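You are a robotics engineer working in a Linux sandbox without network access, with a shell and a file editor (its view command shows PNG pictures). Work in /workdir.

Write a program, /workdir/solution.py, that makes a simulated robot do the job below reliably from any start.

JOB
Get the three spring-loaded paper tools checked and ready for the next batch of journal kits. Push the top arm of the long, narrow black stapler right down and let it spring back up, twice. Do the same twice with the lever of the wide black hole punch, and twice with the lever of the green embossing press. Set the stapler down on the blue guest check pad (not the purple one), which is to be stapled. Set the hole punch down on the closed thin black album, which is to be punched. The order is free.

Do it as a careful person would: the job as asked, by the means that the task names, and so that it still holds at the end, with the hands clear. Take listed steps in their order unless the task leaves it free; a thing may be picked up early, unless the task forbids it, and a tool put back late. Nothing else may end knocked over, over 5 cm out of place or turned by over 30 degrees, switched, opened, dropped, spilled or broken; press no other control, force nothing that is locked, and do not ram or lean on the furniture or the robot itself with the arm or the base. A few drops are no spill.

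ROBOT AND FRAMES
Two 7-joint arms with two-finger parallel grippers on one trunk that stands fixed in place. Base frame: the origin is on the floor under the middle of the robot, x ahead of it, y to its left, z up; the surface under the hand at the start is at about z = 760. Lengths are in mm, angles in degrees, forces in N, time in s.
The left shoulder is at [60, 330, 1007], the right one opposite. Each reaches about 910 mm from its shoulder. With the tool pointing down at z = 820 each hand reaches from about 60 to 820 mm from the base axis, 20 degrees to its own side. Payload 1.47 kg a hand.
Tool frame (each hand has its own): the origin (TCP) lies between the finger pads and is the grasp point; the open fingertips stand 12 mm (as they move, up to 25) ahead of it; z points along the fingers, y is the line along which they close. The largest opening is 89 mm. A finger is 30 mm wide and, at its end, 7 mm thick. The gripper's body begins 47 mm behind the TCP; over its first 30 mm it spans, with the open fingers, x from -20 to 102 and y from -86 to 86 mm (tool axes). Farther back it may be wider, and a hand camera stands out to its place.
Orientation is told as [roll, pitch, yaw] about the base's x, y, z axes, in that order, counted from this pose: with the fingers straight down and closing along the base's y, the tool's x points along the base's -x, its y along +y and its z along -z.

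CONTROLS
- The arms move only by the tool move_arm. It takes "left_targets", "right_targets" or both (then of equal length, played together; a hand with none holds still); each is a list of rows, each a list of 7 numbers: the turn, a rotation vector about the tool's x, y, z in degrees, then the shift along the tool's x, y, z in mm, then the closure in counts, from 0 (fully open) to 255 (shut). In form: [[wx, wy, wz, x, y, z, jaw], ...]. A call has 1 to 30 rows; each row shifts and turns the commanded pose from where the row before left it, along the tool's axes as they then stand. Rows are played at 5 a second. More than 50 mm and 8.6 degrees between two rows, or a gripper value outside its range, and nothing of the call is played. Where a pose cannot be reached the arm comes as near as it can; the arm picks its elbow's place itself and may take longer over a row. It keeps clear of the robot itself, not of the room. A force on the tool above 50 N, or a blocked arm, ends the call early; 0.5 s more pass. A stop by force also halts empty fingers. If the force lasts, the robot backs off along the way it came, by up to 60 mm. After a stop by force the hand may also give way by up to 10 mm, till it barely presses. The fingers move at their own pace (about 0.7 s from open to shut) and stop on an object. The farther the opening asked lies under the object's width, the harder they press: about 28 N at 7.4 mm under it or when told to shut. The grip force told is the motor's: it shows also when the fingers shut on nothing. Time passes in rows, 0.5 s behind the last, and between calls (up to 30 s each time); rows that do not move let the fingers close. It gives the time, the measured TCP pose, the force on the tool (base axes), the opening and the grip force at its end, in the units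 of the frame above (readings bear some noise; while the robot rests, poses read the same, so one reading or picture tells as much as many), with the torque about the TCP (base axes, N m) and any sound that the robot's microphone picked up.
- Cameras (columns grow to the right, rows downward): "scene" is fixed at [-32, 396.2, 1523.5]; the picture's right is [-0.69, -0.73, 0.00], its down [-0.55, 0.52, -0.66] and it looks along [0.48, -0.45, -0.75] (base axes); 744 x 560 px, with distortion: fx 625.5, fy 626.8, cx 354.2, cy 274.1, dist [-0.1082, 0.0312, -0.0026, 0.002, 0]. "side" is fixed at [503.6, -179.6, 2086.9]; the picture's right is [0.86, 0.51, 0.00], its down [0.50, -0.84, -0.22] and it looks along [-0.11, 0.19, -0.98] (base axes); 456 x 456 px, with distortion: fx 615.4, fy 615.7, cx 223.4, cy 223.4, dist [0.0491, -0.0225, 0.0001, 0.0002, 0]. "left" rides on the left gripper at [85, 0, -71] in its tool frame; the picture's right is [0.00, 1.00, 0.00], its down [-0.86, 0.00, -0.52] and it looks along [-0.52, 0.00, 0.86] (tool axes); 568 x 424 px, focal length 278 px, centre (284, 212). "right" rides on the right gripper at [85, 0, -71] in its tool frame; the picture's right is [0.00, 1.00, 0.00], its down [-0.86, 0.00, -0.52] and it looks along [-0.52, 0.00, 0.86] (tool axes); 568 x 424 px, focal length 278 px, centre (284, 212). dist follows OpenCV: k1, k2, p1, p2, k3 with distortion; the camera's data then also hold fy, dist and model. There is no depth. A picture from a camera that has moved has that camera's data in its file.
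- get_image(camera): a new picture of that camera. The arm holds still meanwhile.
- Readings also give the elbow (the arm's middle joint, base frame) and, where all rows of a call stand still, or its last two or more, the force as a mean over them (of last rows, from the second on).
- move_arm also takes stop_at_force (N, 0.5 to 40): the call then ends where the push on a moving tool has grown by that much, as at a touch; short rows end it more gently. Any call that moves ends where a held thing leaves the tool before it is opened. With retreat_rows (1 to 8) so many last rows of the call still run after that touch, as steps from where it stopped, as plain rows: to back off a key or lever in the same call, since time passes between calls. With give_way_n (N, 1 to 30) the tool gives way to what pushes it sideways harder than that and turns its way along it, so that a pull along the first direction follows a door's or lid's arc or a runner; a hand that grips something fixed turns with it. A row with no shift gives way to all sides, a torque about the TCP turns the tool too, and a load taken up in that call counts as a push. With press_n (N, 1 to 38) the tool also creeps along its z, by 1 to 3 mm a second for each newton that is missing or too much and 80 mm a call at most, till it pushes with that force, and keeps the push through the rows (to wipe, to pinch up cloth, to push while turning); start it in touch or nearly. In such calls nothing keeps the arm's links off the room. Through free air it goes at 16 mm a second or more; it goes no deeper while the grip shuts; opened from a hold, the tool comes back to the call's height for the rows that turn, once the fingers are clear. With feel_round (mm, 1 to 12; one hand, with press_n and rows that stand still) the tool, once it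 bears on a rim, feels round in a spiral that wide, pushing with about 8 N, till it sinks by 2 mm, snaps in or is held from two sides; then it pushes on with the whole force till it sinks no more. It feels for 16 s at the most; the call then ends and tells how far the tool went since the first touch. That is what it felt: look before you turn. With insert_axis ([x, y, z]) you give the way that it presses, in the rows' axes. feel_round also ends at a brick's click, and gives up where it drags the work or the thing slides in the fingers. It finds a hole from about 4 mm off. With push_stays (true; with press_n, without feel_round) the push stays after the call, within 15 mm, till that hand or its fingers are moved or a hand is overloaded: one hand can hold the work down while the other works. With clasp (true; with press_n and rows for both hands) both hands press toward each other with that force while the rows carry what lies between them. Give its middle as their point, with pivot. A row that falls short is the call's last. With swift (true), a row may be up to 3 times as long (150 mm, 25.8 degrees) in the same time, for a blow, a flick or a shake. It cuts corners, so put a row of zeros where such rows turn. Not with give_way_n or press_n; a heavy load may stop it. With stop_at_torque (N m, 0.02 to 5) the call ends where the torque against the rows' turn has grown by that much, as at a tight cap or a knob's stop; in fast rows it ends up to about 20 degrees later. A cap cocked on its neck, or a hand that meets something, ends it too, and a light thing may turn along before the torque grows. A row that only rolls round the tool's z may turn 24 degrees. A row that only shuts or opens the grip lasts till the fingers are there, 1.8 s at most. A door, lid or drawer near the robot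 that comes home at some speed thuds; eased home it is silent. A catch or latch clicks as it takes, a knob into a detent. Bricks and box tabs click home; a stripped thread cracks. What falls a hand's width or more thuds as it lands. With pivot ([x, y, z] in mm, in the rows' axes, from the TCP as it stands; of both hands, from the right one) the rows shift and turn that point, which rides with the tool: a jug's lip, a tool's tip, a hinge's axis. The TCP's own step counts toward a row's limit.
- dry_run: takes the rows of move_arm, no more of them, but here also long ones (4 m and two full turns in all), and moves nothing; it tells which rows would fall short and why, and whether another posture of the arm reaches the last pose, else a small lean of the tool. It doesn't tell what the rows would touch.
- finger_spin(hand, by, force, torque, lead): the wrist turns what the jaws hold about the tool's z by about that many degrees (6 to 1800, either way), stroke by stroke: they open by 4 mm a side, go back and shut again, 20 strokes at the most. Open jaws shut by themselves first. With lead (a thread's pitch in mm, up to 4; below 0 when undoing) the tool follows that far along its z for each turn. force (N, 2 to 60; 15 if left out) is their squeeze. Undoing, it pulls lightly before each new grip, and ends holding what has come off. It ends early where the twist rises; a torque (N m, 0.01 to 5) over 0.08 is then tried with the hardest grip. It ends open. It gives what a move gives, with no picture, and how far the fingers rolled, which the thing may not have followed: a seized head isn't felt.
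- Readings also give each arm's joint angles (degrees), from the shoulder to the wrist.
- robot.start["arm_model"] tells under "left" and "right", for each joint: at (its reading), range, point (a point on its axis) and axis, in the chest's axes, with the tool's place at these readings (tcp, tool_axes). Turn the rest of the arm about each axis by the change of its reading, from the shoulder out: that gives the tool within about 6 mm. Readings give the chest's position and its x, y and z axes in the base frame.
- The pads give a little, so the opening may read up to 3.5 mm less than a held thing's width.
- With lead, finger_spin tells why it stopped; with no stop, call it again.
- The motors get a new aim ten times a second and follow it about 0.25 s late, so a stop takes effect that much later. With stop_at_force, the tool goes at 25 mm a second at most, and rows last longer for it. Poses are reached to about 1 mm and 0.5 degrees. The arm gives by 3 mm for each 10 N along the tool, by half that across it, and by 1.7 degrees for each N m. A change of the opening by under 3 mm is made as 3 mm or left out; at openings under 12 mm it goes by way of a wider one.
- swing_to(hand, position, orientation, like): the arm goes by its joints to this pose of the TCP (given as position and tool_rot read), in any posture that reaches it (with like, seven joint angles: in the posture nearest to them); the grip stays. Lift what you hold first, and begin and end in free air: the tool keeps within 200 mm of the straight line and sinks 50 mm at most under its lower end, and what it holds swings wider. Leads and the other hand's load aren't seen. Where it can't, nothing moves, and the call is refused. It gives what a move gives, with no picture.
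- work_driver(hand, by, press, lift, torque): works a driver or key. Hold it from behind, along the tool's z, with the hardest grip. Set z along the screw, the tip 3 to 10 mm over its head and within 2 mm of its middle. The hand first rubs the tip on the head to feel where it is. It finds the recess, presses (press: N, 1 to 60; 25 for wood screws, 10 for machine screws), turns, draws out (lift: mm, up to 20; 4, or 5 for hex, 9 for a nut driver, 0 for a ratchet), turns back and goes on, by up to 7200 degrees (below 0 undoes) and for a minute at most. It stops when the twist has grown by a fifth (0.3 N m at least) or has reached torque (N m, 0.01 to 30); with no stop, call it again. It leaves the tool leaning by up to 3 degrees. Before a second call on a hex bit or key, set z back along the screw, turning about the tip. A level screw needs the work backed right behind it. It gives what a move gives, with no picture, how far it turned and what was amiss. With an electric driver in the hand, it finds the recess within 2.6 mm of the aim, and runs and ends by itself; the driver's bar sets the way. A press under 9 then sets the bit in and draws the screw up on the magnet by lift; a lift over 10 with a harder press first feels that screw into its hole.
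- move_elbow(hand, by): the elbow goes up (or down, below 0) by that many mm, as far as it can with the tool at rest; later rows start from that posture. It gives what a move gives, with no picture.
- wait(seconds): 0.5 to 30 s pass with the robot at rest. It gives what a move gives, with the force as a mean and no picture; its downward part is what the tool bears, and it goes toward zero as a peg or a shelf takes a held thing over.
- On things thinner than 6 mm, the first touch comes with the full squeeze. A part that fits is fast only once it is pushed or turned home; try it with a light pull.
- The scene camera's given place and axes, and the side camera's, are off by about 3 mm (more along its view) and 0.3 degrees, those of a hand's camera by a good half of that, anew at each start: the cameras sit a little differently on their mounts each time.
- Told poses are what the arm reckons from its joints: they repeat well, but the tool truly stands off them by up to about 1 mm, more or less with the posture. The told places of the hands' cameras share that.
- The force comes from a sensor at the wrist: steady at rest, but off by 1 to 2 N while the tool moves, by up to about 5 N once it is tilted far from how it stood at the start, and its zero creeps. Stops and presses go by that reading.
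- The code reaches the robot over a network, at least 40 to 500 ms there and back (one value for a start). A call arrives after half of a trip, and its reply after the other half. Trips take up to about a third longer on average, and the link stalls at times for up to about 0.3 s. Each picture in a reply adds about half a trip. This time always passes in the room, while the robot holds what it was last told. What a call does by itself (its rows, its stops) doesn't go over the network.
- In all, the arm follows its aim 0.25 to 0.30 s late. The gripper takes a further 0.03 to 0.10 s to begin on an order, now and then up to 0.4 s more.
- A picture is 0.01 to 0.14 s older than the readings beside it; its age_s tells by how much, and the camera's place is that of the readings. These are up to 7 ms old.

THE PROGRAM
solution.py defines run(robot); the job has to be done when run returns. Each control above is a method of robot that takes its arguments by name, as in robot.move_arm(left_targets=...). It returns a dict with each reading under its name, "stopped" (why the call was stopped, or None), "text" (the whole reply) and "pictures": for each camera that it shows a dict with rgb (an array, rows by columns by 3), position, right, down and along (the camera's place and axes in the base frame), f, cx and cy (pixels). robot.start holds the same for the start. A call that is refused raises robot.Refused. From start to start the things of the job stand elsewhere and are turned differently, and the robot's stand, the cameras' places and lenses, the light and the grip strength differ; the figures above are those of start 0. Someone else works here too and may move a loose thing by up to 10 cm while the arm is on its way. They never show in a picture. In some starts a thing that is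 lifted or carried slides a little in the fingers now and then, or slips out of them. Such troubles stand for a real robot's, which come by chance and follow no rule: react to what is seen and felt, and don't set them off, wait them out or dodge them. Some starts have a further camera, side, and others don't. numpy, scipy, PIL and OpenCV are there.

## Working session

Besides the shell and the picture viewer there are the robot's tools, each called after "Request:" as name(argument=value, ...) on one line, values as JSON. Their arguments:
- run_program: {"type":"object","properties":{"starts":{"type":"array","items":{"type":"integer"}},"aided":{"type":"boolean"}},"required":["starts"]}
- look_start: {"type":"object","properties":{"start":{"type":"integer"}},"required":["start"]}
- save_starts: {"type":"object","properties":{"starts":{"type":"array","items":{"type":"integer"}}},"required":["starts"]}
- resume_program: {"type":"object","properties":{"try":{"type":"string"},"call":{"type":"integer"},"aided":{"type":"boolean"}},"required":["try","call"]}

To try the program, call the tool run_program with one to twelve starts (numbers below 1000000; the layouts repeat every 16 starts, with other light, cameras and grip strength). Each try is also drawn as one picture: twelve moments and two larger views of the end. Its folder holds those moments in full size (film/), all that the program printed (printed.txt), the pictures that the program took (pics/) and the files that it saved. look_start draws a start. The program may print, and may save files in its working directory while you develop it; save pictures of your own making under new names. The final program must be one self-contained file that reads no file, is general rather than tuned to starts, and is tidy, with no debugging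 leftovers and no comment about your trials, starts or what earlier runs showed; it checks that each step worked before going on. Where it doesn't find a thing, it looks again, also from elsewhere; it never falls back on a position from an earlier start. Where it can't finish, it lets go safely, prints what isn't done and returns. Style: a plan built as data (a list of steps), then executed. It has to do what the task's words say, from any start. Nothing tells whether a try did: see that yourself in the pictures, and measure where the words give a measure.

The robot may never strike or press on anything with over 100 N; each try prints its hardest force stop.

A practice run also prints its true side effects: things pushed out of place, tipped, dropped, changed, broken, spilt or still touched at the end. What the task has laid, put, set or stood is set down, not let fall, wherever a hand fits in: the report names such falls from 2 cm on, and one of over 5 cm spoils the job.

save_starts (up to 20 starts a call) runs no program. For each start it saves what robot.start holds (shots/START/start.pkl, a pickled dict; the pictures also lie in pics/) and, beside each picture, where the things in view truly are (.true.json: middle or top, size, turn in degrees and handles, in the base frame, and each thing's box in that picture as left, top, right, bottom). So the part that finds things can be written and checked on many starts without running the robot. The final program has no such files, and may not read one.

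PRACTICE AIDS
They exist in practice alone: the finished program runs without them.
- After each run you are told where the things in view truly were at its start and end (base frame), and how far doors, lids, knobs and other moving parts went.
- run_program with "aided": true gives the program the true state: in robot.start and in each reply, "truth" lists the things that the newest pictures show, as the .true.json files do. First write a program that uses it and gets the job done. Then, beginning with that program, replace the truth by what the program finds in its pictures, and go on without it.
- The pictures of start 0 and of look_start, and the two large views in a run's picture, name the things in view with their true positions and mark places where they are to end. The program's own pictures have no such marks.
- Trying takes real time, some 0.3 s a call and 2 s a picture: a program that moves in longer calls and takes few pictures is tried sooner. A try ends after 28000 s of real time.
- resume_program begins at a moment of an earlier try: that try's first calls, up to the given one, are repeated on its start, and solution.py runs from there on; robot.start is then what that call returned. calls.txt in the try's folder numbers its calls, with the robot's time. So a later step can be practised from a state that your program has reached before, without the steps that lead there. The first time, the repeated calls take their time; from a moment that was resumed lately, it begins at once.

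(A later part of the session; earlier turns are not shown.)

```bash
cd /workdir && ls && cat dev/build.sh && wc -l src/*.py && cat src/a_head.py src/b_things.py
```

```text
dev
pics
runs
shots
solution.py
src
start0
view
#!/bin/bash
# build.sh: dev/sol.py (clean) and solution.py (clean + dev hook + optional extra file)
cd /workdir; cat src/*.py > dev/sol.py; cat dev/sol.py dev/hook.py $1 > solution.py
  106 src/a_head.py
   90 src/b_things.py
  134 src/c_arm.py
  209 src/d_see.py
  190 src/e_plan.py
  190 src/f_cell.py
  253 src/g_steps.py
 1172 total
"""Work the stapler, the hole punch and the embossing press twice each, then set the
stapler on the blue guest check pad and the hole punch on the black album.

Things are found by fitting their outlines to the pictures, levers are pressed by feel,
and every step is checked before the next one begins.  Units: mm, degrees, N, s.
"""
import copy
import itertools
from dataclasses import dataclass, replace
from functools import cached_property

import cv2
import numpy as np
from scipy.optimize import linprog
from scipy.spatial.transform import Rotation

DESK_Z = 760.0
DESK_AREA = ((200.0, 1020.0), (-560.0, 640.0))
WORK_AREA = ((200.0, 740.0), (-480.0, 620.0))      # where a hand can press straight down
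JAW_SPAN = 88.8
HANDS = ("left", "right")
UP = np.array([0.0, 0.0, 1.0])
TOOL_DOWN = np.diag([-1.0, 1.0, -1.0])


class StepFailed(Exception):
    """An attempt at a step did not work."""


class OutOfReach(StepFailed):
    """The chosen hand or posture does not get there; another one may."""


# ---------------------------------------------------------------- geometry

def turn(axis, degrees):
    cos, sin = np.cos(np.radians(degrees)), np.sin(np.radians(degrees))
    return np.array({"y": [[cos, 0, sin], [0, 1, 0], [-sin, 0, cos]],
                     "z": [[cos, -sin, 0], [sin, cos, 0], [0, 0, 1]]}[axis])


def wrap(degrees, period=360.0):
    return (degrees + period / 2) % period - period / 2


def bearing(vector):
    return float(np.degrees(np.arctan2(vector[1], vector[0])))


def tool_axes(heading, lean):
    """Tool axes with the camera toward `heading` and the fingers leaning that way."""
    return turn("z", heading) @ turn("y", -lean) @ turn("z", 180.0) @ TOOL_DOWN


def turn_between(axes, other):
    """The rotation vector, in the first axes and in degrees, that leads to the other."""
    return Rotation.from_matrix(axes.T @ other).as_rotvec(degrees=True)


def box(xs, ys, zs, corner=0.0):
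    """Vertices of a box whose upright edges are rounded."""
    plan = []
    for quarter, (x, y) in enumerate(((1, 1), (0, 1), (0, 0), (1, 0))):
        for angle in np.radians(90.0 * quarter + np.array([0, 30, 60, 90] if corner else [0])):
            plan.append((xs[x] + corner * (np.cos(angle) + 1 - 2 * x),
                         ys[y] + corner * (np.sin(angle) + 1 - 2 * y)))
    return np.array([(x, y, z) for x, y in plan for z in zs], float)


def mirrored(axis, *points):
    """The points together with their mirror images across the given axis."""
    points = np.array(points, float)
    return np.vstack([points, points * np.where(np.arange(3) == axis, -1, 1)])


def plane_grid(xs, ys, z):
    return np.stack(np.meshgrid(xs, ys, [z], indexing="ij"), -1)[:, :, 0]


@dataclass(frozen=True)
class Place:
    """Where a thing stands: the middle of its underside and its turn about the vertical."""
    x: float
    y: float
    z: float
    yaw: float
    slope: tuple = (0.0, 0.0)        # rise of the underside along the thing's x and y

    @cached_property
    def origin(self):
        return np.array([self.x, self.y, self.z])

    @cached_property
    def axes(self):
        return turn("z", self.yaw) @ Rotation.from_rotvec([self.slope[1], -self.slope[0], 0]).as_matrix()

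    def to_base(self, points):
        return np.asarray(points, float) @ self.axes.T + self.origin

    def to_local(self, points):
        return (np.asarray(points, float) - self.origin) @ self.axes

    def distance(self, other):
        return float(np.hypot(self.x - other.x, self.y - other.y))


# ---------------------------------------------------------------- the things

@dataclass(frozen=True, eq=False)
class Thing:
    """A thing in its own axes, with the origin in the middle of its underside."""
    name: str
    size: tuple          # length along x, length along y, height
    looks: tuple         # (tint, convex parts that stand out by this tint), the main one first
    colour: tuple        # (tint, value that rules the thing out, value that suits it fully)
    patch: tuple         # x range, y range and height of a level patch of that colour
    doubt: float         # the patch tells the thing's turn up to multiples of this angle
    period: float = 360.0
    rests_at: float = 0.0    # height of its underside above the desk
    area: tuple = WORK_AREA  # where it is sought first

    def parts(self, place):
        return [place.to_base(part) for part in self.looks[0][1]]


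GLOSSY_BLACK = (("dark", 0.2, 1.0), ("gaudy", 1.3, 0.8))

STAPLER = Thing(
    "stapler", (150.0, 38.0, 61.0),
    colour=GLOSSY_BLACK, patch=((-70, 70), (-17, 17), 45.0), doubt=180.0,
    looks=(("dark", (
        box((-75, 75), (-19, 19), (1, 8), corner=10),
        box((38, 66), (-14, 14), (8, 33)),
        mirrored(1, (-69, 6, 49), (-69, 6, 56), (-62, 15, 47), (-62, 14, 57), (-55, 7, 61),
                 (-25, 17.5, 44), (-25, 17, 55), (-25, 7, 61), (15, 17.5, 38), (15, 17, 50),
                 (15, 7, 56), (66, 16, 30), (66, 15, 39), (64, 7, 44), (71, 6, 31), (71, 6, 39)),
    )),))

PUNCH = Thing(
    "hole punch", (115.0, 105.0, 76.0),
    colour=GLOSSY_BLACK, patch=((-56, 56), (-52, 52), 35.0), doubt=30.0,
    looks=(("dark", (
        box((-57, 57), (-52, 52), (1, 13.5), corner=10),
        box((-52, 52), (-1, 43.5), (14, 36.5), corner=4),
        mirrored(0, (53, 31, 36), (53, 28, 41), (53, 12, 53), (53, -2, 60), (53, -2, 55),
                 (25, 28, 42), (25, 12, 55), (25, -2, 63)),
        mirrored(0, (53, -2, 60), (53, -2, 55), (25, -2, 63), (53, -22, 67), (25, -22, 70),
                 (52, -44, 71), (52, -44, 66), (25, -47, 75), (25, -47, 68)),
    )),))

PRESS_PARTS = (
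    box((-49, 49), (-74, 74), (1, 8)),
    box((-15, 15), (33, 67), (8, 42)),
    mirrored(0, (7, 55, 24), (7, 55, 35), (7, -35, 42), (7, -33, 53)),
    mirrored(0, (5, -26, 50), (5, -36, 50), (5, -31, 78), (5, -41, 76)),
    mirrored(0, (5, -33, 81), (5, -39, 73), (5, -71, 95), (5, -75, 84)))

PRESS = Thing(
    "embossing press", (100.0, 150.0, 96.0),
    colour=(("green", 0.2, 0.9), ("dark", -0.8, 0.0)), patch=((-49, 49), (-74, 74), 8.0), doubt=180.0,
    looks=(("green", PRESS_PARTS), ("dark", PRESS_PARTS),
           ("brass", (box((-20, 20), (-51, -11), (10, 31), corner=20),))))

ALBUM = Thing(
    "black album", (125.0, 160.0, 12.0), period=180.0, area=DESK_AREA,
    colour=(("dark", 1.2, 2.2), ("gaudy", 1.5, 1.0)), patch=((-62, 62), (-80, 80), 12.0), doubt=90.0,
    looks=(("dark", (box((-62.5, 62.5), (-80, 80), (0, 12)),)),))

PAD = Thing(
    "blue guest check pad", (85.0, 170.0, 6.0), rests_at=8.0, area=DESK_AREA,
    colour=(("blue", 0.3, 1.2), ("pale", 0.0, 0.8)), patch=((-42, 42), (-67, 45), 6.0), doubt=90.0,
    looks=(("blue", (box((-42.5, 42.5), (-67, 45), (6,)),)),
           ("ink", (box((-37, 37), (59, 70), (6,)),)),
           ("pale", (box((-42.5, 42.5), (-85, 85), (6,)),))))

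SUPPORTS = (ALBUM, PAD)
THINGS = (*SUPPORTS, PRESS, PUNCH, STAPLER)


def settled(thing, place, supports):
    """The place with the height and slope that the thing takes on the desk and these supports."""
    level = Place(place.x, place.y, DESK_Z + thing.rests_at, place.yaw)
    sole = plane_grid(*(np.linspace(3 - size / 2, size / 2 - 3, 13) for size in thing.size[:2]), 0.0)
    sole = sole.reshape(-1, 3)
    ground = np.full(len(sole), level.z)
    for support, spot in supports.items():
        inside = np.abs(spot.to_local(level.to_base(sole))) < np.array(support.size) / 2 - 2
        ground[inside[:, 0] & inside[:, 1]] = spot.z + support.size[2]
    if np.ptp(ground) == 0:
        return replace(level, z=ground[0])
    z, *slope = linprog([1.0, 0.1, 0.1], A_ub=-np.c_[np.ones(len(sole)), sole[:, :2]], b_ub=-ground,
                        bounds=(None, None)).x
    return replace(level, z=z, slope=tuple(slope))
```

```bash
cd /workdir && cat src/f_cell.py src/g_steps.py
```

```text
# ---------------------------------------------------------------- the robot in its room

SAFE_Z = DESK_Z + 125        # fingertips above this height pass over all the things
GIVE = 0.45                  # mm by which the arm gives for each newton, at the least
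FOUND = 0.42                 # the least score that counts as a find
SURE = 0.55                  # and the least one where much of the thing may be hidden

# Poses of the left hand as (position, heading, lean); the right hand takes their mirror images.
PARKED = ((380, 450, 1130), -50, 62)
LOOKOUTS = (((345, 190, 1140), 0, 38), ((560, 260, 1040), -25, 40), ((380, 170, 1030), 10, 20))


def side_pose(hand, position, heading, lean):
    side = 1 if hand == "left" else -1
    return np.array(position, float) * [1, side, 1], tool_axes(side * heading, lean)


class Cell:
    """The robot, its newest readings, and what is known of the things on the desk."""

    def __init__(self, robot):
        self.robot, self.reading = robot, robot.start
        self.models = {hand: ArmModel(robot.start, hand) for hand in HANDS}
        self.fixed_cameras = [name for name in robot.start["pictures"] if name not in HANDS]
        self.aims = {hand: self.pose(hand) for hand in HANDS}
        self.openings = dict.fromkeys(HANDS, JAW_SPAN)
        self.places = {}
        self.located_at = None       # the readings at the last look over all things
        self.strokes = dict.fromkeys(THINGS, 0)

    def pose(self, hand):
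        return told_pose(self.reading, hand)

    def joints(self, hand):
        return np.array(self.reading[hand + "_joint angles"], float)

    def push(self, hand):
        """The force with which the hand presses down."""
        return self.reading[hand + "_ft_force"][2]

    def width(self, hand):
        return self.reading[hand + "_width"]

    def rows(self, hand, poses):
        closure = int(round(255 * (1 - self.openings[hand] / JAW_SPAN)))
        poses = [self.aims[hand], *poses]
        return [[*map(float, turn_between(a[1], b[1])), *map(float, a[1].T @ (b[0] - a[0])), closure]
                for a, b in zip(poses, poses[1:])]

    def check_reach(self, hand, poses):
        if hand + " hand would fall short" in self.robot.dry_run(**{hand + "_targets": self.rows(hand, poses)}):
            raise OutOfReach(f"the {hand} arm would fall short")

    def move(self, hand, corners, guard=None, step=40.0, rest=0):
        """Go straight from pose to pose, then rest for some rows; returns why it stopped, or None."""
        poses = [self.aims[hand]]
        for corner in corners:
            poses += line(poses[-1], corner, step)
        poses = poses[1:] + [poses[-1]] * rest
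        options = {"stop_at_force": guard} if guard else {}
        for first in range(0, len(poses), 30):
            batch = poses[first:first + 30]
            self.reading = self.robot.move_arm(**{hand + "_targets": self.rows(hand, batch)}, **options)
            lag = np.linalg.norm(self.pose(hand)[0] - batch[-1][0])
            allowed = 5 + 1.2 * np.linalg.norm(self.reading[hand + "_ft_force"])
            stopped = self.reading["stopped"] or ("the arm fell short" if lag > allowed else None)
            self.aims[hand] = self.pose(hand) if stopped else batch[-1]
            if stopped:
                return stopped
        return None

    def go(self, hand, corners, **options):
        """A move that has to run to its end."""
        stopped = self.move(hand, corners, **options)
        if stopped:
            raise StepFailed(f"the {hand} hand was stopped: {stopped}")

    def set_jaws(self, hand, opening):
        self.openings[hand] = opening
        self.move(hand, [], rest=3)

    def rise(self, hand):
        """Go straight up into free air."""
        above = overhead(self.aims[hand])
        if above[0][2] - self.aims[hand][0][2] > 5:
            self.move(hand, [above], step=25.0)

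    def swing(self, hand, pose, posture):
        self.rise(hand)
        orientation = Rotation.from_matrix(pose[1] @ TOOL_DOWN).as_euler("xyz", degrees=True)
        try:
            self.reading = self.robot.swing_to(hand=hand, position=pose[0].tolist(),
                                               orientation=orientation.tolist(), like=posture.tolist())
        except self.robot.Refused as refusal:
            raise OutOfReach(f"the {hand} arm cannot swing there: {refusal}") from None
        self.aims[hand] = self.pose(hand)
        if self.reading["stopped"]:
            raise StepFailed(f"the {hand} arm was stopped: {self.reading['stopped']}")

    def station(self, hand, where):
        """Bring a hand to one of its standing poses in free air, if it can get there."""
        pose = side_pose(hand, *where)
        if np.linalg.norm(self.pose(hand)[0] - pose[0]) < 10:
            return
        for _, posture in self.models[hand].postures(pose):
            try:
                return self.swing(hand, pose, posture)
            except StepFailed:
                continue

    def park(self, but=None):
        """Bring the hands out of the way, the one that is nearer to its place first."""
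        for hand in sorted(HANDS, key=lambda h: np.linalg.norm(self.pose(h)[0] - side_pose(h, *PARKED)[0])):
            if hand != but:
                self.station(hand, PARKED)

    def bring_overhead(self, hand, pose, posture, opening):
        """Park the other hand and bring this one into free air above a working pose."""
        self.park(but=hand)
        self.swing(hand, overhead(pose), posture)
        if self.openings[hand] != opening:
            self.set_jaws(hand, opening)

    def views(self, cameras):
        return [View(self.robot.get_image(camera=camera)["pictures"][camera],
                     robot_parts(self.models, self.reading, camera)) for camera in cameras]

    def obstacles(self, thing):
        """The other tall things with their places."""
        return {other: place for other, place in self.places.items()
                if other is not thing and other not in SUPPORTS}

    def supports(self, thing):
        """The flat things that this one could stand on, with their places."""
        return {other: place for other, place in self.places.items()
                if other in SUPPORTS and thing not in SUPPORTS}

    def find(self, thing, views, area=None, least=FOUND):
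        """Look for a thing in an area, or else round its known place, and note where it is."""
        known = None if area else self.places[thing]
        covers = [part for other, place in self.obstacles(thing).items() for part in other.parts(place)]
        area = area or [(middle - 130, middle + 130) for middle in (known.x, known.y)]
        sightings = search(thing, [view.without(covers) for view in views], area, self.supports(thing), known)
        if not sightings or sightings[0].score < least:
            return False
        self.places[thing] = sightings[0].place
        return True

    def survey(self, wanted):
        """Seek the things whose places are unknown, from more and more lookouts."""
        views = []
        for lookout in LOOKOUTS:
            for hand in HANDS:
                self.station(hand, lookout)
            views += self.views(HANDS)
            if lookout is LOOKOUTS[0]:
                self.park()
                views += self.views([*self.fixed_cameras, *HANDS])
            for thing in THINGS:
                if thing not in self.places:
                    self.find(thing, views, DESK_AREA if lookout is LOOKOUTS[-1] else thing.area)
            if all(thing in self.places for thing in wanted):
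                return
        missing = [thing.name for thing in wanted if thing not in self.places]
        raise StepFailed("cannot find the " + " and the ".join(missing))

    def locate(self, *wanted):
        """With the hands parked, bring the places of all things up to date; the wanted ones must be found."""
        if self.places and self.located_at is not self.reading:
            self.park()
            views = self.views([*self.fixed_cameras, *HANDS])
            for thing in THINGS:
                if thing in self.places and not self.find(thing, views) and thing in wanted:
                    del self.places[thing]
        if not all(thing in self.places for thing in wanted):
            self.survey(wanted)
        self.located_at = self.reading

    def look_closely(self, hand, thing):
        """The thing's exact place from the hand's camera; fails if it is no longer there."""
        before = self.places[thing]
        if not self.find(thing, self.views([hand])):
            del self.places[thing]
            raise StepFailed(f"the {thing.name} is not to be seen from above")
        place = self.places[thing]
        if place.distance(before) > 20 or abs(wrap(place.yaw - before.yaw)) > 12:
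            raise StepFailed(f"the {thing.name} is not where it was seen")
        return place


def first_workable(choices, number, begin):
    """Begin with the first choice that is in reach; later attempts at a step prefer other choices."""
    skip = number // 2 % max(len(choices), 1)
    for choice in choices[skip:] + choices[:skip]:
        try:
            return begin(choice)
        except OutOfReach:
            continue
    raise OutOfReach("no hand gets there")


# ---------------------------------------------------------------- working a lever

@dataclass(frozen=True, eq=False)
class Lever:
    thing: Thing
    spot: tuple          # x and y, in the thing's axes, where the fingertips press
    across: float        # the heading that lays the fingertips across the lever
    top: float           # height of the spot at rest
    bottom: float        # height of the fingertips with the lever at its stop
    spring: float        # the spring's force there

    def pose(self, place, heading, height):
        """The pose that has the shut fingertips over the spot at this height."""
        return place.to_base([*self.spot, height + 24.0]), place.axes @ tool_axes(heading, 0.0)


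@dataclass(frozen=True)
class WorkLever:
    """Push a lever right down and let it spring back, so many times."""
    lever: Lever
    times: int

    def __str__(self):
        return f"work the lever of the {self.lever.thing.name} {self.times} times"

    def holds(self, cell):
        return cell.strokes[self.lever.thing] >= self.times

    def attempt(self, cell, number):
        lever, thing = self.lever, self.lever.thing
        if number or thing not in cell.places:
            cell.locate(thing)
        hand, heading = first_workable(self.choices(cell), number, lambda choice: self.approach(cell, *choice))
        place = cell.look_closely(hand, thing)
        cell.openings[hand] = 0.0
        cell.go(hand, [lever.pose(place, heading, max(SAFE_Z - place.z, lever.top + 30))], step=25.0)
        cell.go(hand, [lever.pose(place, heading, lever.top + 20)], guard=6.0, rest=3)
        while not self.holds(cell):
            place = cell.look_closely(hand, thing)
            self.stroke(cell, hand, lambda height: lever.pose(place, heading, height))

    def choices(self, cell):
        """Hands with their headings and postures for the strokes, the best first."""
        lever, place = self.lever, cell.places[self.lever.thing]
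        dots, choices = dotted(gripper_parts(0.0)), []
        for (hand, model), heading in itertools.product(cell.models.items(), (lever.across, lever.across + 180)):
            pose = lever.pose(place, heading, lever.bottom)
            crowded = clearance(dots @ pose[1].T + pose[0], cell.obstacles(lever.thing)) < 5
            for strain, joints in model.postures(pose)[:1]:
                track = model.follow(joints, line(pose, overhead(pose)))
                if track:
                    cost = strain + 5 * crowded + np.linalg.norm(pose[0] - model.shoulder) / 500
                    choices.append((cost, hand, heading, track[-1]))
        return [choice[1:] for choice in sorted(choices, key=lambda choice: choice[0])]

    def approach(self, cell, hand, heading, posture):
        lowest = self.lever.pose(cell.places[self.lever.thing], heading, self.lever.bottom)
        cell.bring_overhead(hand, lowest, posture, JAW_SPAN)
        cell.check_reach(hand, [lowest])
        return hand, heading

    def stroke(self, cell, hand, pose_at):
        """Ease the lever down until it is felt at its stop, then let it up."""
        lever = self.lever
        free, floor = cell.push(hand), pose_at(0.0)[0][2]
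        aim, missing = lever.bottom, lever.spring + 5
        way = [pose_at(aim + 5 - GIVE * lever.spring)]
        for _ in range(4):
            aim -= GIVE * (missing + 3)
            way = way + line(way[-1], pose_at(aim), step=1.8)
            cell.go(hand, way, guard=lever.spring + 22, rest=3)
            missing = lever.spring + 5 - (cell.push(hand) - free)
            height, way = cell.pose(hand)[0][2] - floor, way[-1:]
            if missing <= 0 or height < lever.bottom - 6:
                break
        if missing > 0 or abs(height - lever.bottom) > 6:
            raise StepFailed(f"the lever of the {lever.thing.name} was not felt at its stop")
        if not any(self.feels_raised(cell, hand, pose_at) for _ in range(2)):
            del cell.places[lever.thing]
            raise StepFailed(f"the lever of the {lever.thing.name} was not felt to spring back")
        cell.strokes[lever.thing] += 1

    def feels_raised(self, cell, hand, pose_at):
        """Whether the lever presses against the fingers near its top; ends clear of it."""
        cell.go(hand, [pose_at(self.lever.top - 8)], step=6.0, rest=4)
        touching = cell.push(hand)
        cell.go(hand, [pose_at(self.lever.top + 20)], step=8.0, rest=4)
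        return touching - cell.push(hand) > 0.5


# ---------------------------------------------------------------- setting a thing on another

@dataclass(frozen=True)
class SetOn:
    """Carry a load to the middle of a support and set it down there."""
    load: Load
    support: Thing

    def __str__(self):
        return f"set the {self.load.thing.name} on the {self.support.name}"

    def holds(self, cell):
        """Whether the load was last seen standing flat near the middle of the support."""
        if self.load.thing not in cell.places or self.support not in cell.places:
            return False
        offset = cell.places[self.support].to_local(cell.places[self.load.thing].origin)
        return bool((np.abs(offset) < 0.22 * np.array(self.support.size))[:2].all())

    def attempt(self, cell, number):
        thing = self.load.thing
        cell.locate(thing, self.support)
        if self.holds(cell):
            return
        carries = plan_carries(cell.models, self.load, cell.places[thing], self.goals(cell), cell.obstacles(thing))
        carry, places = first_workable(carries, number, lambda carry: self.approach(cell, carry))
        try:
            self.take(cell, carry)
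            self.bring(cell, carry, places)
        finally:
            self.let_go(cell, carry)
        cell.locate(thing, self.support)
        if not self.holds(cell):
            raise StepFailed(f"the {thing.name} is not seen on the {self.support.name}")

    def goals(self, cell):
        return {angle: (seat(self.support, cell.places[self.support], angle), cost)
                for angle, cost in self.load.turns}

    def approach(self, cell, carry):
        """Bring the open hand to where it enters the grip; returns the carry and the load's route."""
        thing, hand, grip = self.load.thing, carry.hand, carry.grip
        cell.bring_overhead(hand, grip.entry_pose(cell.places[thing]), carry.posture, grip.opening)
        place = cell.look_closely(hand, thing)
        entry = grip.entry_pose(place)
        places = self.route(cell, carry, place, [entry, grip.pose(place)])
        cell.go(hand, [shifted(entry, max(SAFE_Z + 25 - entry[0][2], 0) * UP)], step=25.0)
        cell.go(hand, [grip.entry_pose(cell.look_closely(hand, thing))], guard=6.0)
        cell.look_closely(hand, thing)
        return carry, places

    def route(self, cell, carry, start, way_in=()):
        """Places for the load on a clear way that the arm can follow, the seat on the support last."""
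        hand, grip, model = carry.hand, carry.grip, cell.models[carry.hand]
        track = model.follow(cell.joints(hand), line(cell.pose(hand), grip.pose(start)))
        goals = self.goals(cell)
        for angle in sorted(goals, key=lambda angle: abs(wrap(angle - carry.angle)))[:3]:
            goal, obstacles = goals[angle][0], cell.obstacles(self.load.thing)
            if track and hand_fits(grip, goal, obstacles):
                places = clear_route(model, track[-1], self.load, grip, start, goal, obstacles)[0]
                if places:
                    marks = [*places[::4], places[-1], goal]
                    cell.check_reach(hand, [*way_in, *map(grip.pose, marks), grip.entry_pose(goal)])
                    return [*places, goal]
        raise OutOfReach(f"there is no clear way for the {self.load.thing.name}")

    def take(self, cell, carry):
        """Close the fingers on the load and lift it, checking its width and its weight."""
        thing, hand, grip = self.load.thing, carry.hand, carry.grip
        place = cell.places[thing]
        cell.go(hand, [grip.entry_pose(place), grip.pose(place)], guard=7.0, rest=3)
        free = cell.push(hand)
        cell.set_jaws(hand, 0.0)
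        if not self.is_held(cell, carry):
            raise StepFailed(f"the fingers did not close on the {thing.name}")
        self.shift_load(cell, carry, [replace(place, z=place.z + 22)])
        if free - cell.push(hand) < 0.3 * self.load.weight:
            raise StepFailed(f"the {thing.name} did not come up with the hand")

    def is_held(self, cell, carry):
        return cell.openings[carry.hand] == 0 and abs(cell.width(carry.hand) - carry.grip.width) < 7

    def shift_load(self, cell, carry, places):
        """Move the load through some places, noting how far it got."""
        poses = [carry.grip.pose(place) for place in places]
        stopped = cell.move(carry.hand, poses, guard=self.load.weight + 6, rest=3)
        away = [np.linalg.norm(pose[0] - cell.pose(carry.hand)[0]) for pose in poses]
        cell.places[self.load.thing] = places[int(np.argmin(away))]
        if not self.is_held(cell, carry):
            raise StepFailed(f"the {self.load.thing.name} slipped out of the fingers")
        if stopped:
            raise StepFailed(f"the {self.load.thing.name} was stopped on its way: {stopped}")

    def bring(self, cell, carry, places):
        """Carry the load over the support, following the support if it has been moved meanwhile."""
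        for _ in range(3):
            self.shift_load(cell, carry, places[:-1])
            before = cell.places[self.support]
            cell.find(self.support, cell.views([*cell.fixed_cameras, *HANDS]), least=SURE)
            if cell.places[self.support].distance(before) < 10:
                return
            places = self.route(cell, carry, replace(places[-2], z=places[-1].z))

    def lower(self, cell, carry, level):
        """Lower the load until its weight is borne, which should be at about this level."""
        hand, weight = carry.hand, self.load.weight
        hanging, seated = cell.push(hand), level + carry.grip.point[2]
        cell.move(hand, [shifted(cell.aims[hand], min(seated + 4 - cell.aims[hand][0][2], 0) * UP)],
                  guard=weight + 6, rest=3)
        for _ in range(20):
            borne, height = cell.push(hand) - hanging, cell.pose(hand)[0][2] - seated
            if borne > weight + (0.7 if height < 1.5 else 4.0) or seated + height < DESK_Z + carry.grip.point[2] - 1:
                return
            cell.move(hand, [shifted(cell.aims[hand], -1.8 * UP)], rest=3)

    def let_go(self, cell, carry):
        """Set down whatever the hand holds, open it, and take it out the way it came in."""
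        thing, hand, grip = self.load.thing, carry.hand, carry.grip
        cell.places[thing] = settled(thing, cell.places[thing], cell.supports(thing))
        if self.is_held(cell, carry):
            self.lower(cell, carry, cell.places[thing].z)
        cell.set_jaws(hand, grip.opening)
        tcp, tool = cell.aims[hand]
        way_out = tool @ tool_axes(grip.heading, grip.lean).T @ grip.entry
        cell.move(hand, [(tcp + 1.3 * way_out, tool)], guard=8.0)


# ---------------------------------------------------------------- the job

PLAN = [
    WorkLever(Lever(STAPLER, spot=(-55.0, 0.0), across=90.0, top=61.0, bottom=41.0, spring=4.0), times=2),
    WorkLever(Lever(PUNCH, spot=(0.0, -34.0), across=0.0, top=74.0, bottom=52.5, spring=14.0), times=2),
    WorkLever(Lever(PRESS, spot=(0.0, -57.0), across=0.0, top=94.0, bottom=66.5, spring=8.0), times=2),
    SetOn(PUNCH_LOAD, ALBUM),
    SetOn(STAPLER_LOAD, PAD),
]
PASSES = 3       # a step that is blocked at first may work once the others are done
ATTEMPTS = 3     # at each step in each pass


def run(robot):
    cell, troubles = Cell(robot), {}
    for passed, step, attempt in itertools.product(range(PASSES), PLAN, range(ATTEMPTS)):
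        if step.holds(cell):
            continue
        try:
            step.attempt(cell, passed * ATTEMPTS + attempt)
        except (StepFailed, robot.Refused) as trouble:
            troubles[step] = trouble
            print(f"{step}: {trouble}")
    cell.park()
    for step in PLAN:
        print(f"done: {step}" if step.holds(cell) else f"NOT DONE: {step} ({troubles.get(step, 'undone since')})")
```

```bash
cd /workdir && cat src/c_arm.py src/d_see.py
```

```text
# ---------------------------------------------------------------- the arms

SWIVEL = np.array([0.0, 0.0, 1.0, 0.0, 0.4, 0.0, 0.0])      # joints best kept near zero
# The robot's own shoulder, middle post and other arm, as the left arm meets them: x, y, top, radius.
TRUNK_POSTS = ((60, 330, 1070, 65), (20, 0, 2000, 30), (50, -300, 1350, 90))


class ArmModel:
    """Forward and inverse kinematics of one arm, from the model that the robot tells."""

    def __init__(self, reading, hand):
        model = reading["arm_model"][hand]
        chest = np.array(reading["chest axes"], float).T
        origin = np.array(reading["chest position"], float)
        self.zero = np.array(model["at"], float)
        self.low, self.high = np.array(model["range"], float).T
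        self.points = np.array(model["point"], float) @ chest.T + origin
        axes = np.array(model["axis"], float) @ chest.T
        self.axes = axes / np.linalg.norm(axes, axis=1, keepdims=True)
        self.cross = np.array([np.cross(np.eye(3), axis) for axis in self.axes])
        self.cross_squared = self.cross @ self.cross
        self.tcp = chest @ np.array(model["tcp"], float) + origin
        self.tool = Rotation.from_matrix(chest @ np.array(model["tool_axes"], float).T).as_matrix()
        self.shoulder = self.points[0]
        self.posts = np.array(TRUNK_POSTS) * [1, np.sign(self.shoulder[1]), 1, 1]

    def forward(self, joints):
        """TCP, tool axes, and a point on and the direction of each joint's axis."""
        angles = np.radians(joints - self.zero)[:, None, None]
        turns = np.eye(3) + np.sin(angles) * self.cross + (1 - np.cos(angles)) * self.cross_squared
        rotation, shift = np.eye(3), np.zeros(3)
        points, axes = np.empty((7, 3)), np.empty((7, 3))
        for k in range(7):
            points[k], axes[k] = rotation @ self.points[k] + shift, rotation @ self.axes[k]
            rotation = rotation @ turns[k]
            shift = points[k] - rotation @ self.points[k]
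        return rotation @ self.tcp + shift, rotation @ self.tool, points, axes

    def inverse(self, pose, joints, rounds):
        """Joint angles for a pose, reached from the given ones, or None."""
        for done in range(rounds):
            tcp, tool, points, axes = self.forward(joints)
            error = np.append(pose[0] - tcp, 200 * Rotation.from_matrix(pose[1] @ tool.T).as_rotvec())
            if np.linalg.norm(error) < 1.0 and done >= rounds // 3:
                return joints
            jacobian = np.vstack([np.cross(axes, tcp - points).T, 200 * axes.T])
            solve = jacobian.T @ np.linalg.inv(jacobian @ jacobian.T + 100 * np.eye(6))
            wish = (np.maximum(self.low + 30 - joints, 0) - np.maximum(joints - self.high + 30, 0)
                    - 0.15 * SWIVEL * joints) * (0.3 if done < rounds // 2 else 0.0)
            step = np.degrees(solve @ error) + wish - solve @ (jacobian @ wish)
            joints = np.clip(joints + step / max(1.0, np.abs(step).max() / 25), self.low + 4, self.high - 4)
        return None

    def strain(self, joints):
        """How awkward a posture is; infinite where the arm would meet the robot or the desk."""
        tcp, tool, points, _ = self.forward(joints)
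        elbow, wrist = points[3], points[4]
        outer = np.array([tcp - 30 * tool[:, 2], tcp - 110 * tool[:, 2], tcp - 230 * tool[:, 2],
                          tcp + tool @ [65, 0, -80], wrist])
        room = np.inf
        for x, y, top, radius in self.posts:
            for point in (*outer, (elbow + wrist) / 2)[:6 if top > 1200 else 5]:
                room = min(room, np.hypot(np.hypot(point[0] - x, point[1] - y),
                                          max(point[2] - top, 0)) - radius - 55)
        stretch = np.linalg.norm(wrist - self.shoulder)
        if room < 15 or stretch > 643 or min(wrist[2], elbow[2]) < DESK_Z + 95:
            return np.inf
        margins = np.minimum(joints - self.low, self.high - joints)
        return float(2 * (np.maximum(1 - margins / 30, 0) ** 2).sum() + (SWIVEL * (joints / 120) ** 2).sum()
                     + max(1 - room / 90, 0) ** 2 + max((stretch - 590) / 40, 0) ** 2
                     + max((DESK_Z + 170 - wrist[2]) / 60, 0) ** 2)

    def postures(self, pose):
        """The workable postures for a pose as (strain, joints), the easiest first."""
        aim = bearing(pose[0] - 200 * pose[1][:, 2] - self.shoulder)
        ready = [np.array([base, -10.0, 0, 100, 0, 70, 0]) for base in np.arange(-150.0, 151, 15)]
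        ready = min(ready, key=lambda q: abs(wrap(bearing(self.forward(q)[0] - self.shoulder) - aim)))
        found = []
        for bend, roll in itertools.product((0, -70, 70), (-110, 0, 110)):
            joints = self.inverse(pose, ready + [0, 0, 0, 0, bend, 0, roll], 36)
            if joints is not None and all(np.abs(joints - other).max() > 40 for _, other in found):
                found.append((self.strain(joints), joints))
        return sorted((entry for entry in found if entry[0] < np.inf), key=lambda entry: entry[0])

    def follow(self, joints, poses):
        """The postures along a row of poses, or None if one of them is not workable."""
        track = []
        for pose in poses:
            joints = self.inverse(pose, joints, 9)
            if joints is None or self.strain(joints) == np.inf:
                return None
            track.append(joints)
        return track


def gripper_parts(width):
    """Convex parts of a gripper in its tool axes: fingers and links first, then the rest."""
    half = width / 2
    tip = 24.0 - 12.0 * (width / JAW_SPAN) ** 2.5
    parts = []
    for side in (1, -1):
        flip = np.array([1, side, 1])
        parts.append(box((-16, 16), (half, half + 13), (tip - 40, tip)) * flip)
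        parts.append(np.vstack([box((-14, 14), (half, half + 20), (tip - 40,)),
                                box((-14, 14), (max(half - 24, 0), half + 44), (tip - 72,))]) * flip)
    return parts + [box((-31, 31), (-52, 52), (-150, -46)),
                    box((-59, -31), (-20, 20), (-120, -80)),
                    box((70, 108), (-16, 16), (-98, -62))]


def told_pose(reading, hand):
    rotation = Rotation.from_euler("xyz", reading[hand + "_tool_rot"], degrees=True)
    return np.array(reading[hand + "_position"], float), rotation.as_matrix() @ TOOL_DOWN


def robot_parts(models, reading, camera):
    """Convex parts of the robot, in the base frame, that may hide things from a camera."""
    parts = []
    blob = np.vstack([np.eye(3), -np.eye(3), box((-.6, .6), (-.6, .6), (-.6, .6))])
    for hand, model in models.items():
        tcp, tool = told_pose(reading, hand)
        gripper = gripper_parts(reading[hand + "_width"])
        if hand == camera:
            parts += [part @ tool.T + tcp for part in gripper[:4]]
            parts.append(box((-31, 31), (-52, 52), (-70, -46)) @ tool.T + tcp)
            continue
        parts += [part @ tool.T + tcp for part in gripper]
        points = model.forward(np.array(reading[hand + "_joint angles"]))[2]
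        chain = [points[0], points[2], points[3], points[4], tcp - 250 * tool[:, 2],
                 tcp - 140 * tool[:, 2]]
        parts += [np.vstack([a + 65 * blob, b + 65 * blob]) for a, b in zip(chain, chain[1:])]
    return parts


# ---------------------------------------------------------------- seeing

class View:
    """One picture with its camera, its tints, and the part of it that nothing hides."""

    def __init__(self, picture, hiding_parts=()):
        self.position = np.array(picture["position"], float)
        self.axes = np.array([picture["right"], picture["down"], picture["along"]], float)
        self.focal = np.array([picture["f"], picture.get("fy", picture["f"])], float)
        self.centre = np.array([picture["cx"], picture["cy"]], float) - 0.5
        self.distortion = picture.get("dist")
        rgb = cv2.GaussianBlur(np.asarray(picture["rgb"], np.float32), (0, 0), 0.7)
        self.clear = np.ones(rgb.shape[:2], np.float32)
        self.hide(hiding_parts)
        light = np.log(rgb + 20.0)
        red, green, blue = np.moveaxis(light - self.desk_colour(light), 2, 0)
        brightest = np.maximum(np.maximum(red, green), blue)
        self.tints = {"dark": -brightest / 0.35,
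                      "pale": brightest / 0.25,
                      "ink": -(red + green) / 0.3,
                      "green": (green - 0.7 * red - 0.3 * blue) / 0.12,
                      "brass": (red - blue) / 0.4,
                      "blue": (0.6 * green + 0.4 * blue - red) / 0.07,
                      "gaudy": np.hypot(red - green, blue - green) / 0.3}

    def desk_colour(self, light):
        """The commonest colour in the middle of the desk, to which all tints refer."""
        grid = plane_grid(np.arange(300.0, 850.0, 6.0), np.arange(-380.0, 450.0, 6.0), DESK_Z)
        colours, clear = self.sample(light, self.project(grid))
        colours = colours[clear] if clear.sum() > 100 else light[::4, ::4].reshape(-1, 3)
        colour = np.median(colours, 0)
        for _ in range(3):
            away = np.abs(colours - colour).sum(1)
            colour = np.median(colours[away <= np.median(away)], 0)
        return colour

    def hide(self, parts):
        hidden = np.zeros(self.clear.shape, np.uint8)
        for part in parts:
            part = part[(part - self.position) @ self.axes[2] > 10.0]
            if len(part) > 2:
                cv2.fillConvexPoly(hidden, cv2.convexHull(self.project(part).astype(np.int32)), 1)
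        self.clear = self.clear * (1 - cv2.dilate(hidden, np.ones((9, 9), np.uint8)))

    def without(self, parts):
        view = copy.copy(self)
        view.hide(parts)
        return view

    def project(self, points):
        local = (points - self.position) @ self.axes.T
        flat = local[..., :2] / np.maximum(local[..., 2:], 1.0)
        if self.distortion is not None:
            k1, k2, p1, p2, k3 = self.distortion
            x, y = np.moveaxis(np.clip(flat, -0.9, 0.9), -1, 0)
            r2 = np.minimum(x * x + y * y, 1.0)
            flat = flat * (1 + r2 * (k1 + r2 * (k2 + r2 * k3)))[..., None] + np.stack(
                [2 * p1 * x * y + p2 * (r2 + 2 * x * x), 2 * p2 * x * y + p1 * (r2 + 2 * y * y)], -1)
        return flat * self.focal + self.centre

    def pixels_per_mm(self, point):
        return self.focal[0] / np.linalg.norm(point - self.position)

    def sample(self, image, pixels):
        """An image's values at a table of pixels, and which of these are in plain sight."""
        pixels = np.ascontiguousarray(pixels, np.float32)
        return (cv2.remap(image, pixels, None, cv2.INTER_LINEAR),
                cv2.remap(self.clear, pixels, None, cv2.INTER_LINEAR) > 0.99)

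    def likeness(self, thing, points):
        """How well a table of points has the thing's colour (0 to 1), and which are in sight."""
        pixels, likeness = self.project(points), 1.0
        for tint, none, full in thing.colour:
            values, clear = self.sample(self.tints[tint], pixels)
            likeness = likeness * np.clip((values - none) / (full - none), 0, 1)
        return likeness, clear

    def outline(self, parts, place, spacing):
        """Points on the outline of some convex parts, their pixels and outward normals."""
        hulls = []
        for part in parts:
            points = place.to_base(part)
            pixels = self.project(points)
            order = cv2.convexHull(pixels.astype(np.float32), returnPoints=False)[:, 0]
            following = np.append(order[1:], order[0])
            edges = pixels[following] - pixels[order]
            lengths = np.linalg.norm(edges, axis=1) + 1e-9
            normals = edges[:, ::-1] * [1, -1] / lengths[:, None]
            hulls.append((points[order], points[following], lengths, normals,
                          (pixels[order] * normals).sum(1)))
        points, outward = [], []
        for begins, ends, lengths, normals, _ in hulls:
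            walked = np.cumsum(lengths)
            marks = np.linspace(0, walked[-1], int(min(walked[-1] / spacing, 300)) + 2)[1:-1]
            edge = np.searchsorted(walked, marks)
            rest = ((walked[edge] - marks) / lengths[edge])[:, None]
            points.append(rest * begins[edge] + (1 - rest) * ends[edge])
            outward.append(normals[edge])
        points, outward = np.vstack(points), np.vstack(outward)
        pixels = self.project(points)
        free = np.all([((pixels + 2.0 * outward) @ normals.T > offsets).any(1)
                       for *_, normals, offsets in hulls], 0)
        return points[free], pixels[free], outward[free]


@dataclass(frozen=True)
class Sighting:
    place: Place
    score: float       # 1 where the whole outline stands out and encloses the right colour


def improve(thing, place, views, reach):
    """The shift within `reach` mm, and the like turn, that best lays the outline on edges."""
    steps = np.linspace(-reach, reach, 9)
    moves = np.stack(np.meshgrid(steps, steps, steps[1:-1], indexing="ij"), -1).reshape(-1, 3)
    total, count, share = np.zeros(len(moves)), 1e-9, 0.0
    for view, (rank, (tint, parts)) in itertools.product(views, enumerate(thing.looks)):
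        scale = view.pixels_per_mm(place.origin)
        points, pixels, normals = view.outline(parts, place, max(3.0, 0.5 * reach * scale))
        if not len(points):
            continue
        pitch = max(0.35, reach * scale / 10)
        band = int(np.ceil(max(2.5, 2.5 * scale, 0.3 * reach * scale) / pitch))
        half = int(2.2 * reach * scale / pitch) + band + 1
        across = pitch * (np.arange(-half, half) + 0.5)[:, None] * normals[:, None]
        values, clear = view.sample(view.tints[tint], pixels[:, None] + across)
        seen = clear[:, half - band:half + band].all(1)
        share += seen.mean() if rank == 0 else 0.0
        if not seen.any():
            continue
        points, pixels, normals = points[seen], pixels[seen], normals[seen]
        sums = np.pad(np.cumsum(values[seen], 1), ((0, 0), (1, 0)))
        gaps = np.pad(np.cumsum(~clear[seen], 1), ((0, 0), (1, 0)))
        centres = np.arange(band, sums.shape[1] - band)
        broad, fine = ((2 * sums[:, centres] - sums[:, centres - wide] - sums[:, centres + wide]) / wide
                       for wide in (band, max(round(0.4 * band), 1)))
        edges = np.tanh(np.max([1.2 * broad, 2.5 * fine, -1.2 * fine], 0))    # a glinting rim counts too
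        contrast = (1.2 * edges - 0.2) * (gaps[:, 2 * band:] == gaps[:, :-2 * band])
        shifted = points + np.stack(np.broadcast_arrays(
            [1.0, 0, 0], [0, 1.0, 0], np.cross(UP, points - place.origin) * np.radians(1.0)))
        rates = ((view.project(shifted) - pixels) * normals).sum(-1)
        index = np.clip(moves @ rates / pitch + half - band, 0, contrast.shape[1] - 1)
        rows = np.broadcast_to(np.arange(len(points)), index.shape)
        total += cv2.remap(contrast.astype(np.float32), index.astype(np.float32),
                           rows.astype(np.float32), cv2.INTER_LINEAR).sum(1)
        count += len(points)
    best = int(np.argmax(total - 1e-4 * np.abs(moves).sum(1)))
    dx, dy, dyaw = moves[best]
    return Sighting(replace(place, x=place.x + dx, y=place.y + dy, yaw=wrap(place.yaw + dyaw)),
                    total[best] / count * min(1.0, share / (0.7 * np.sqrt(len(views)))))


def fit(thing, place, views, supports, reaches):
    """The thing's best place near a given one, scored by its outline and its colour."""
    for reach in reaches:
        sighting = improve(thing, settled(thing, place, supports), views, reach)
        place = sighting.place
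    (x0, x1), (y0, y1), height = thing.patch
    inside = place.to_base(plane_grid(np.linspace(x0, x1, 12)[1:-1], np.linspace(y0, y1, 12)[1:-1], height))
    likeness, clear = map(np.array, zip(*(view.likeness(thing, inside) for view in views)))
    filled = likeness[clear].mean() if clear.any() else 0.0
    return Sighting(place, sighting.score * min(1.0, 0.3 + filled))


def guesses(thing, views, area, count=6):
    """Places within the area where a patch of the thing's colour and size stands out."""
    cell, rim, z = 5.0, 22, DESK_Z + thing.rests_at
    xs, ys = (np.arange(low - rim * cell, high + rim * cell, cell) for low, high in area)
    middle, half = np.mean(thing.patch[:2], 1), np.ptp(thing.patch[:2], 1) / 2
    grid = plane_grid(xs, ys, z + thing.patch[2])
    likeness, clear = map(np.array, zip(*(view.likeness(thing, grid) for view in views)))
    patches = ((likeness * clear).sum(0) / (clear.sum(0) + 0.3)).astype(np.float32)
    offsets = plane_grid(*[cell * np.arange(-rim, rim + 1)] * 2, 0.0)
    yaws = np.arange(0.0, 180.0, 12.0)
    responses = []
    for yaw in yaws:
        local = (offsets @ turn("z", yaw))[..., :2]
        outside = np.abs(local) - half
        zones = [outside.max(-1) < 0] + [
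            (np.abs(outside[..., k] - 20) < 11) & (outside[..., 1 - k] < 0) & (side * local[..., k] > 0)
            for k in (0, 1) for side in (1, -1)]
        inner, *sides = (cv2.filter2D(patches, -1, zone / zone.sum()) for zone in zones)
        responses.append(inner - np.sort(sides, 0)[1:].mean(0))
    best, best_yaw = np.max(responses, 0), yaws[np.argmax(responses, 0)]
    best[:rim] = best[-rim:] = best[:, :rim] = best[:, -rim:] = -1
    places = []
    for _ in range(count):
        i, j = np.unravel_index(np.argmax(best), best.shape)
        if best[i, j] < 0.08:
            break
        best[np.hypot(grid[..., 0] - xs[i], grid[..., 1] - ys[j]) < 60] = -1
        for extra in np.arange(0.0, thing.period, thing.doubt):
            patch = Place(xs[i], ys[j], z, best_yaw[i, j] + extra)
            x, y, _ = patch.to_base([*-middle, 0.0])
            places.append(replace(patch, x=x, y=y))
    return places


def search(thing, views, area, supports, expected=None):
    """Fits of the thing within the area, the best first; the one at the expected place counts for more."""
    rough = sorted((fit(thing, place, views, supports, (20.0, 10.0)) for place in guesses(thing, views, area)),
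                   key=lambda sighting: -sighting.score)
    sightings = [fit(thing, sighting.place, views, supports, (10.0, 5.0, 2.5, 1.2)) for sighting in rough[:8]]
    if expected:
        sighting = fit(thing, expected, views, supports, (8.0, 3.0, 1.2))
        sightings.append(replace(sighting, score=1.15 * sighting.score))
    return sorted(sightings, key=lambda sighting: -sighting.score)
```

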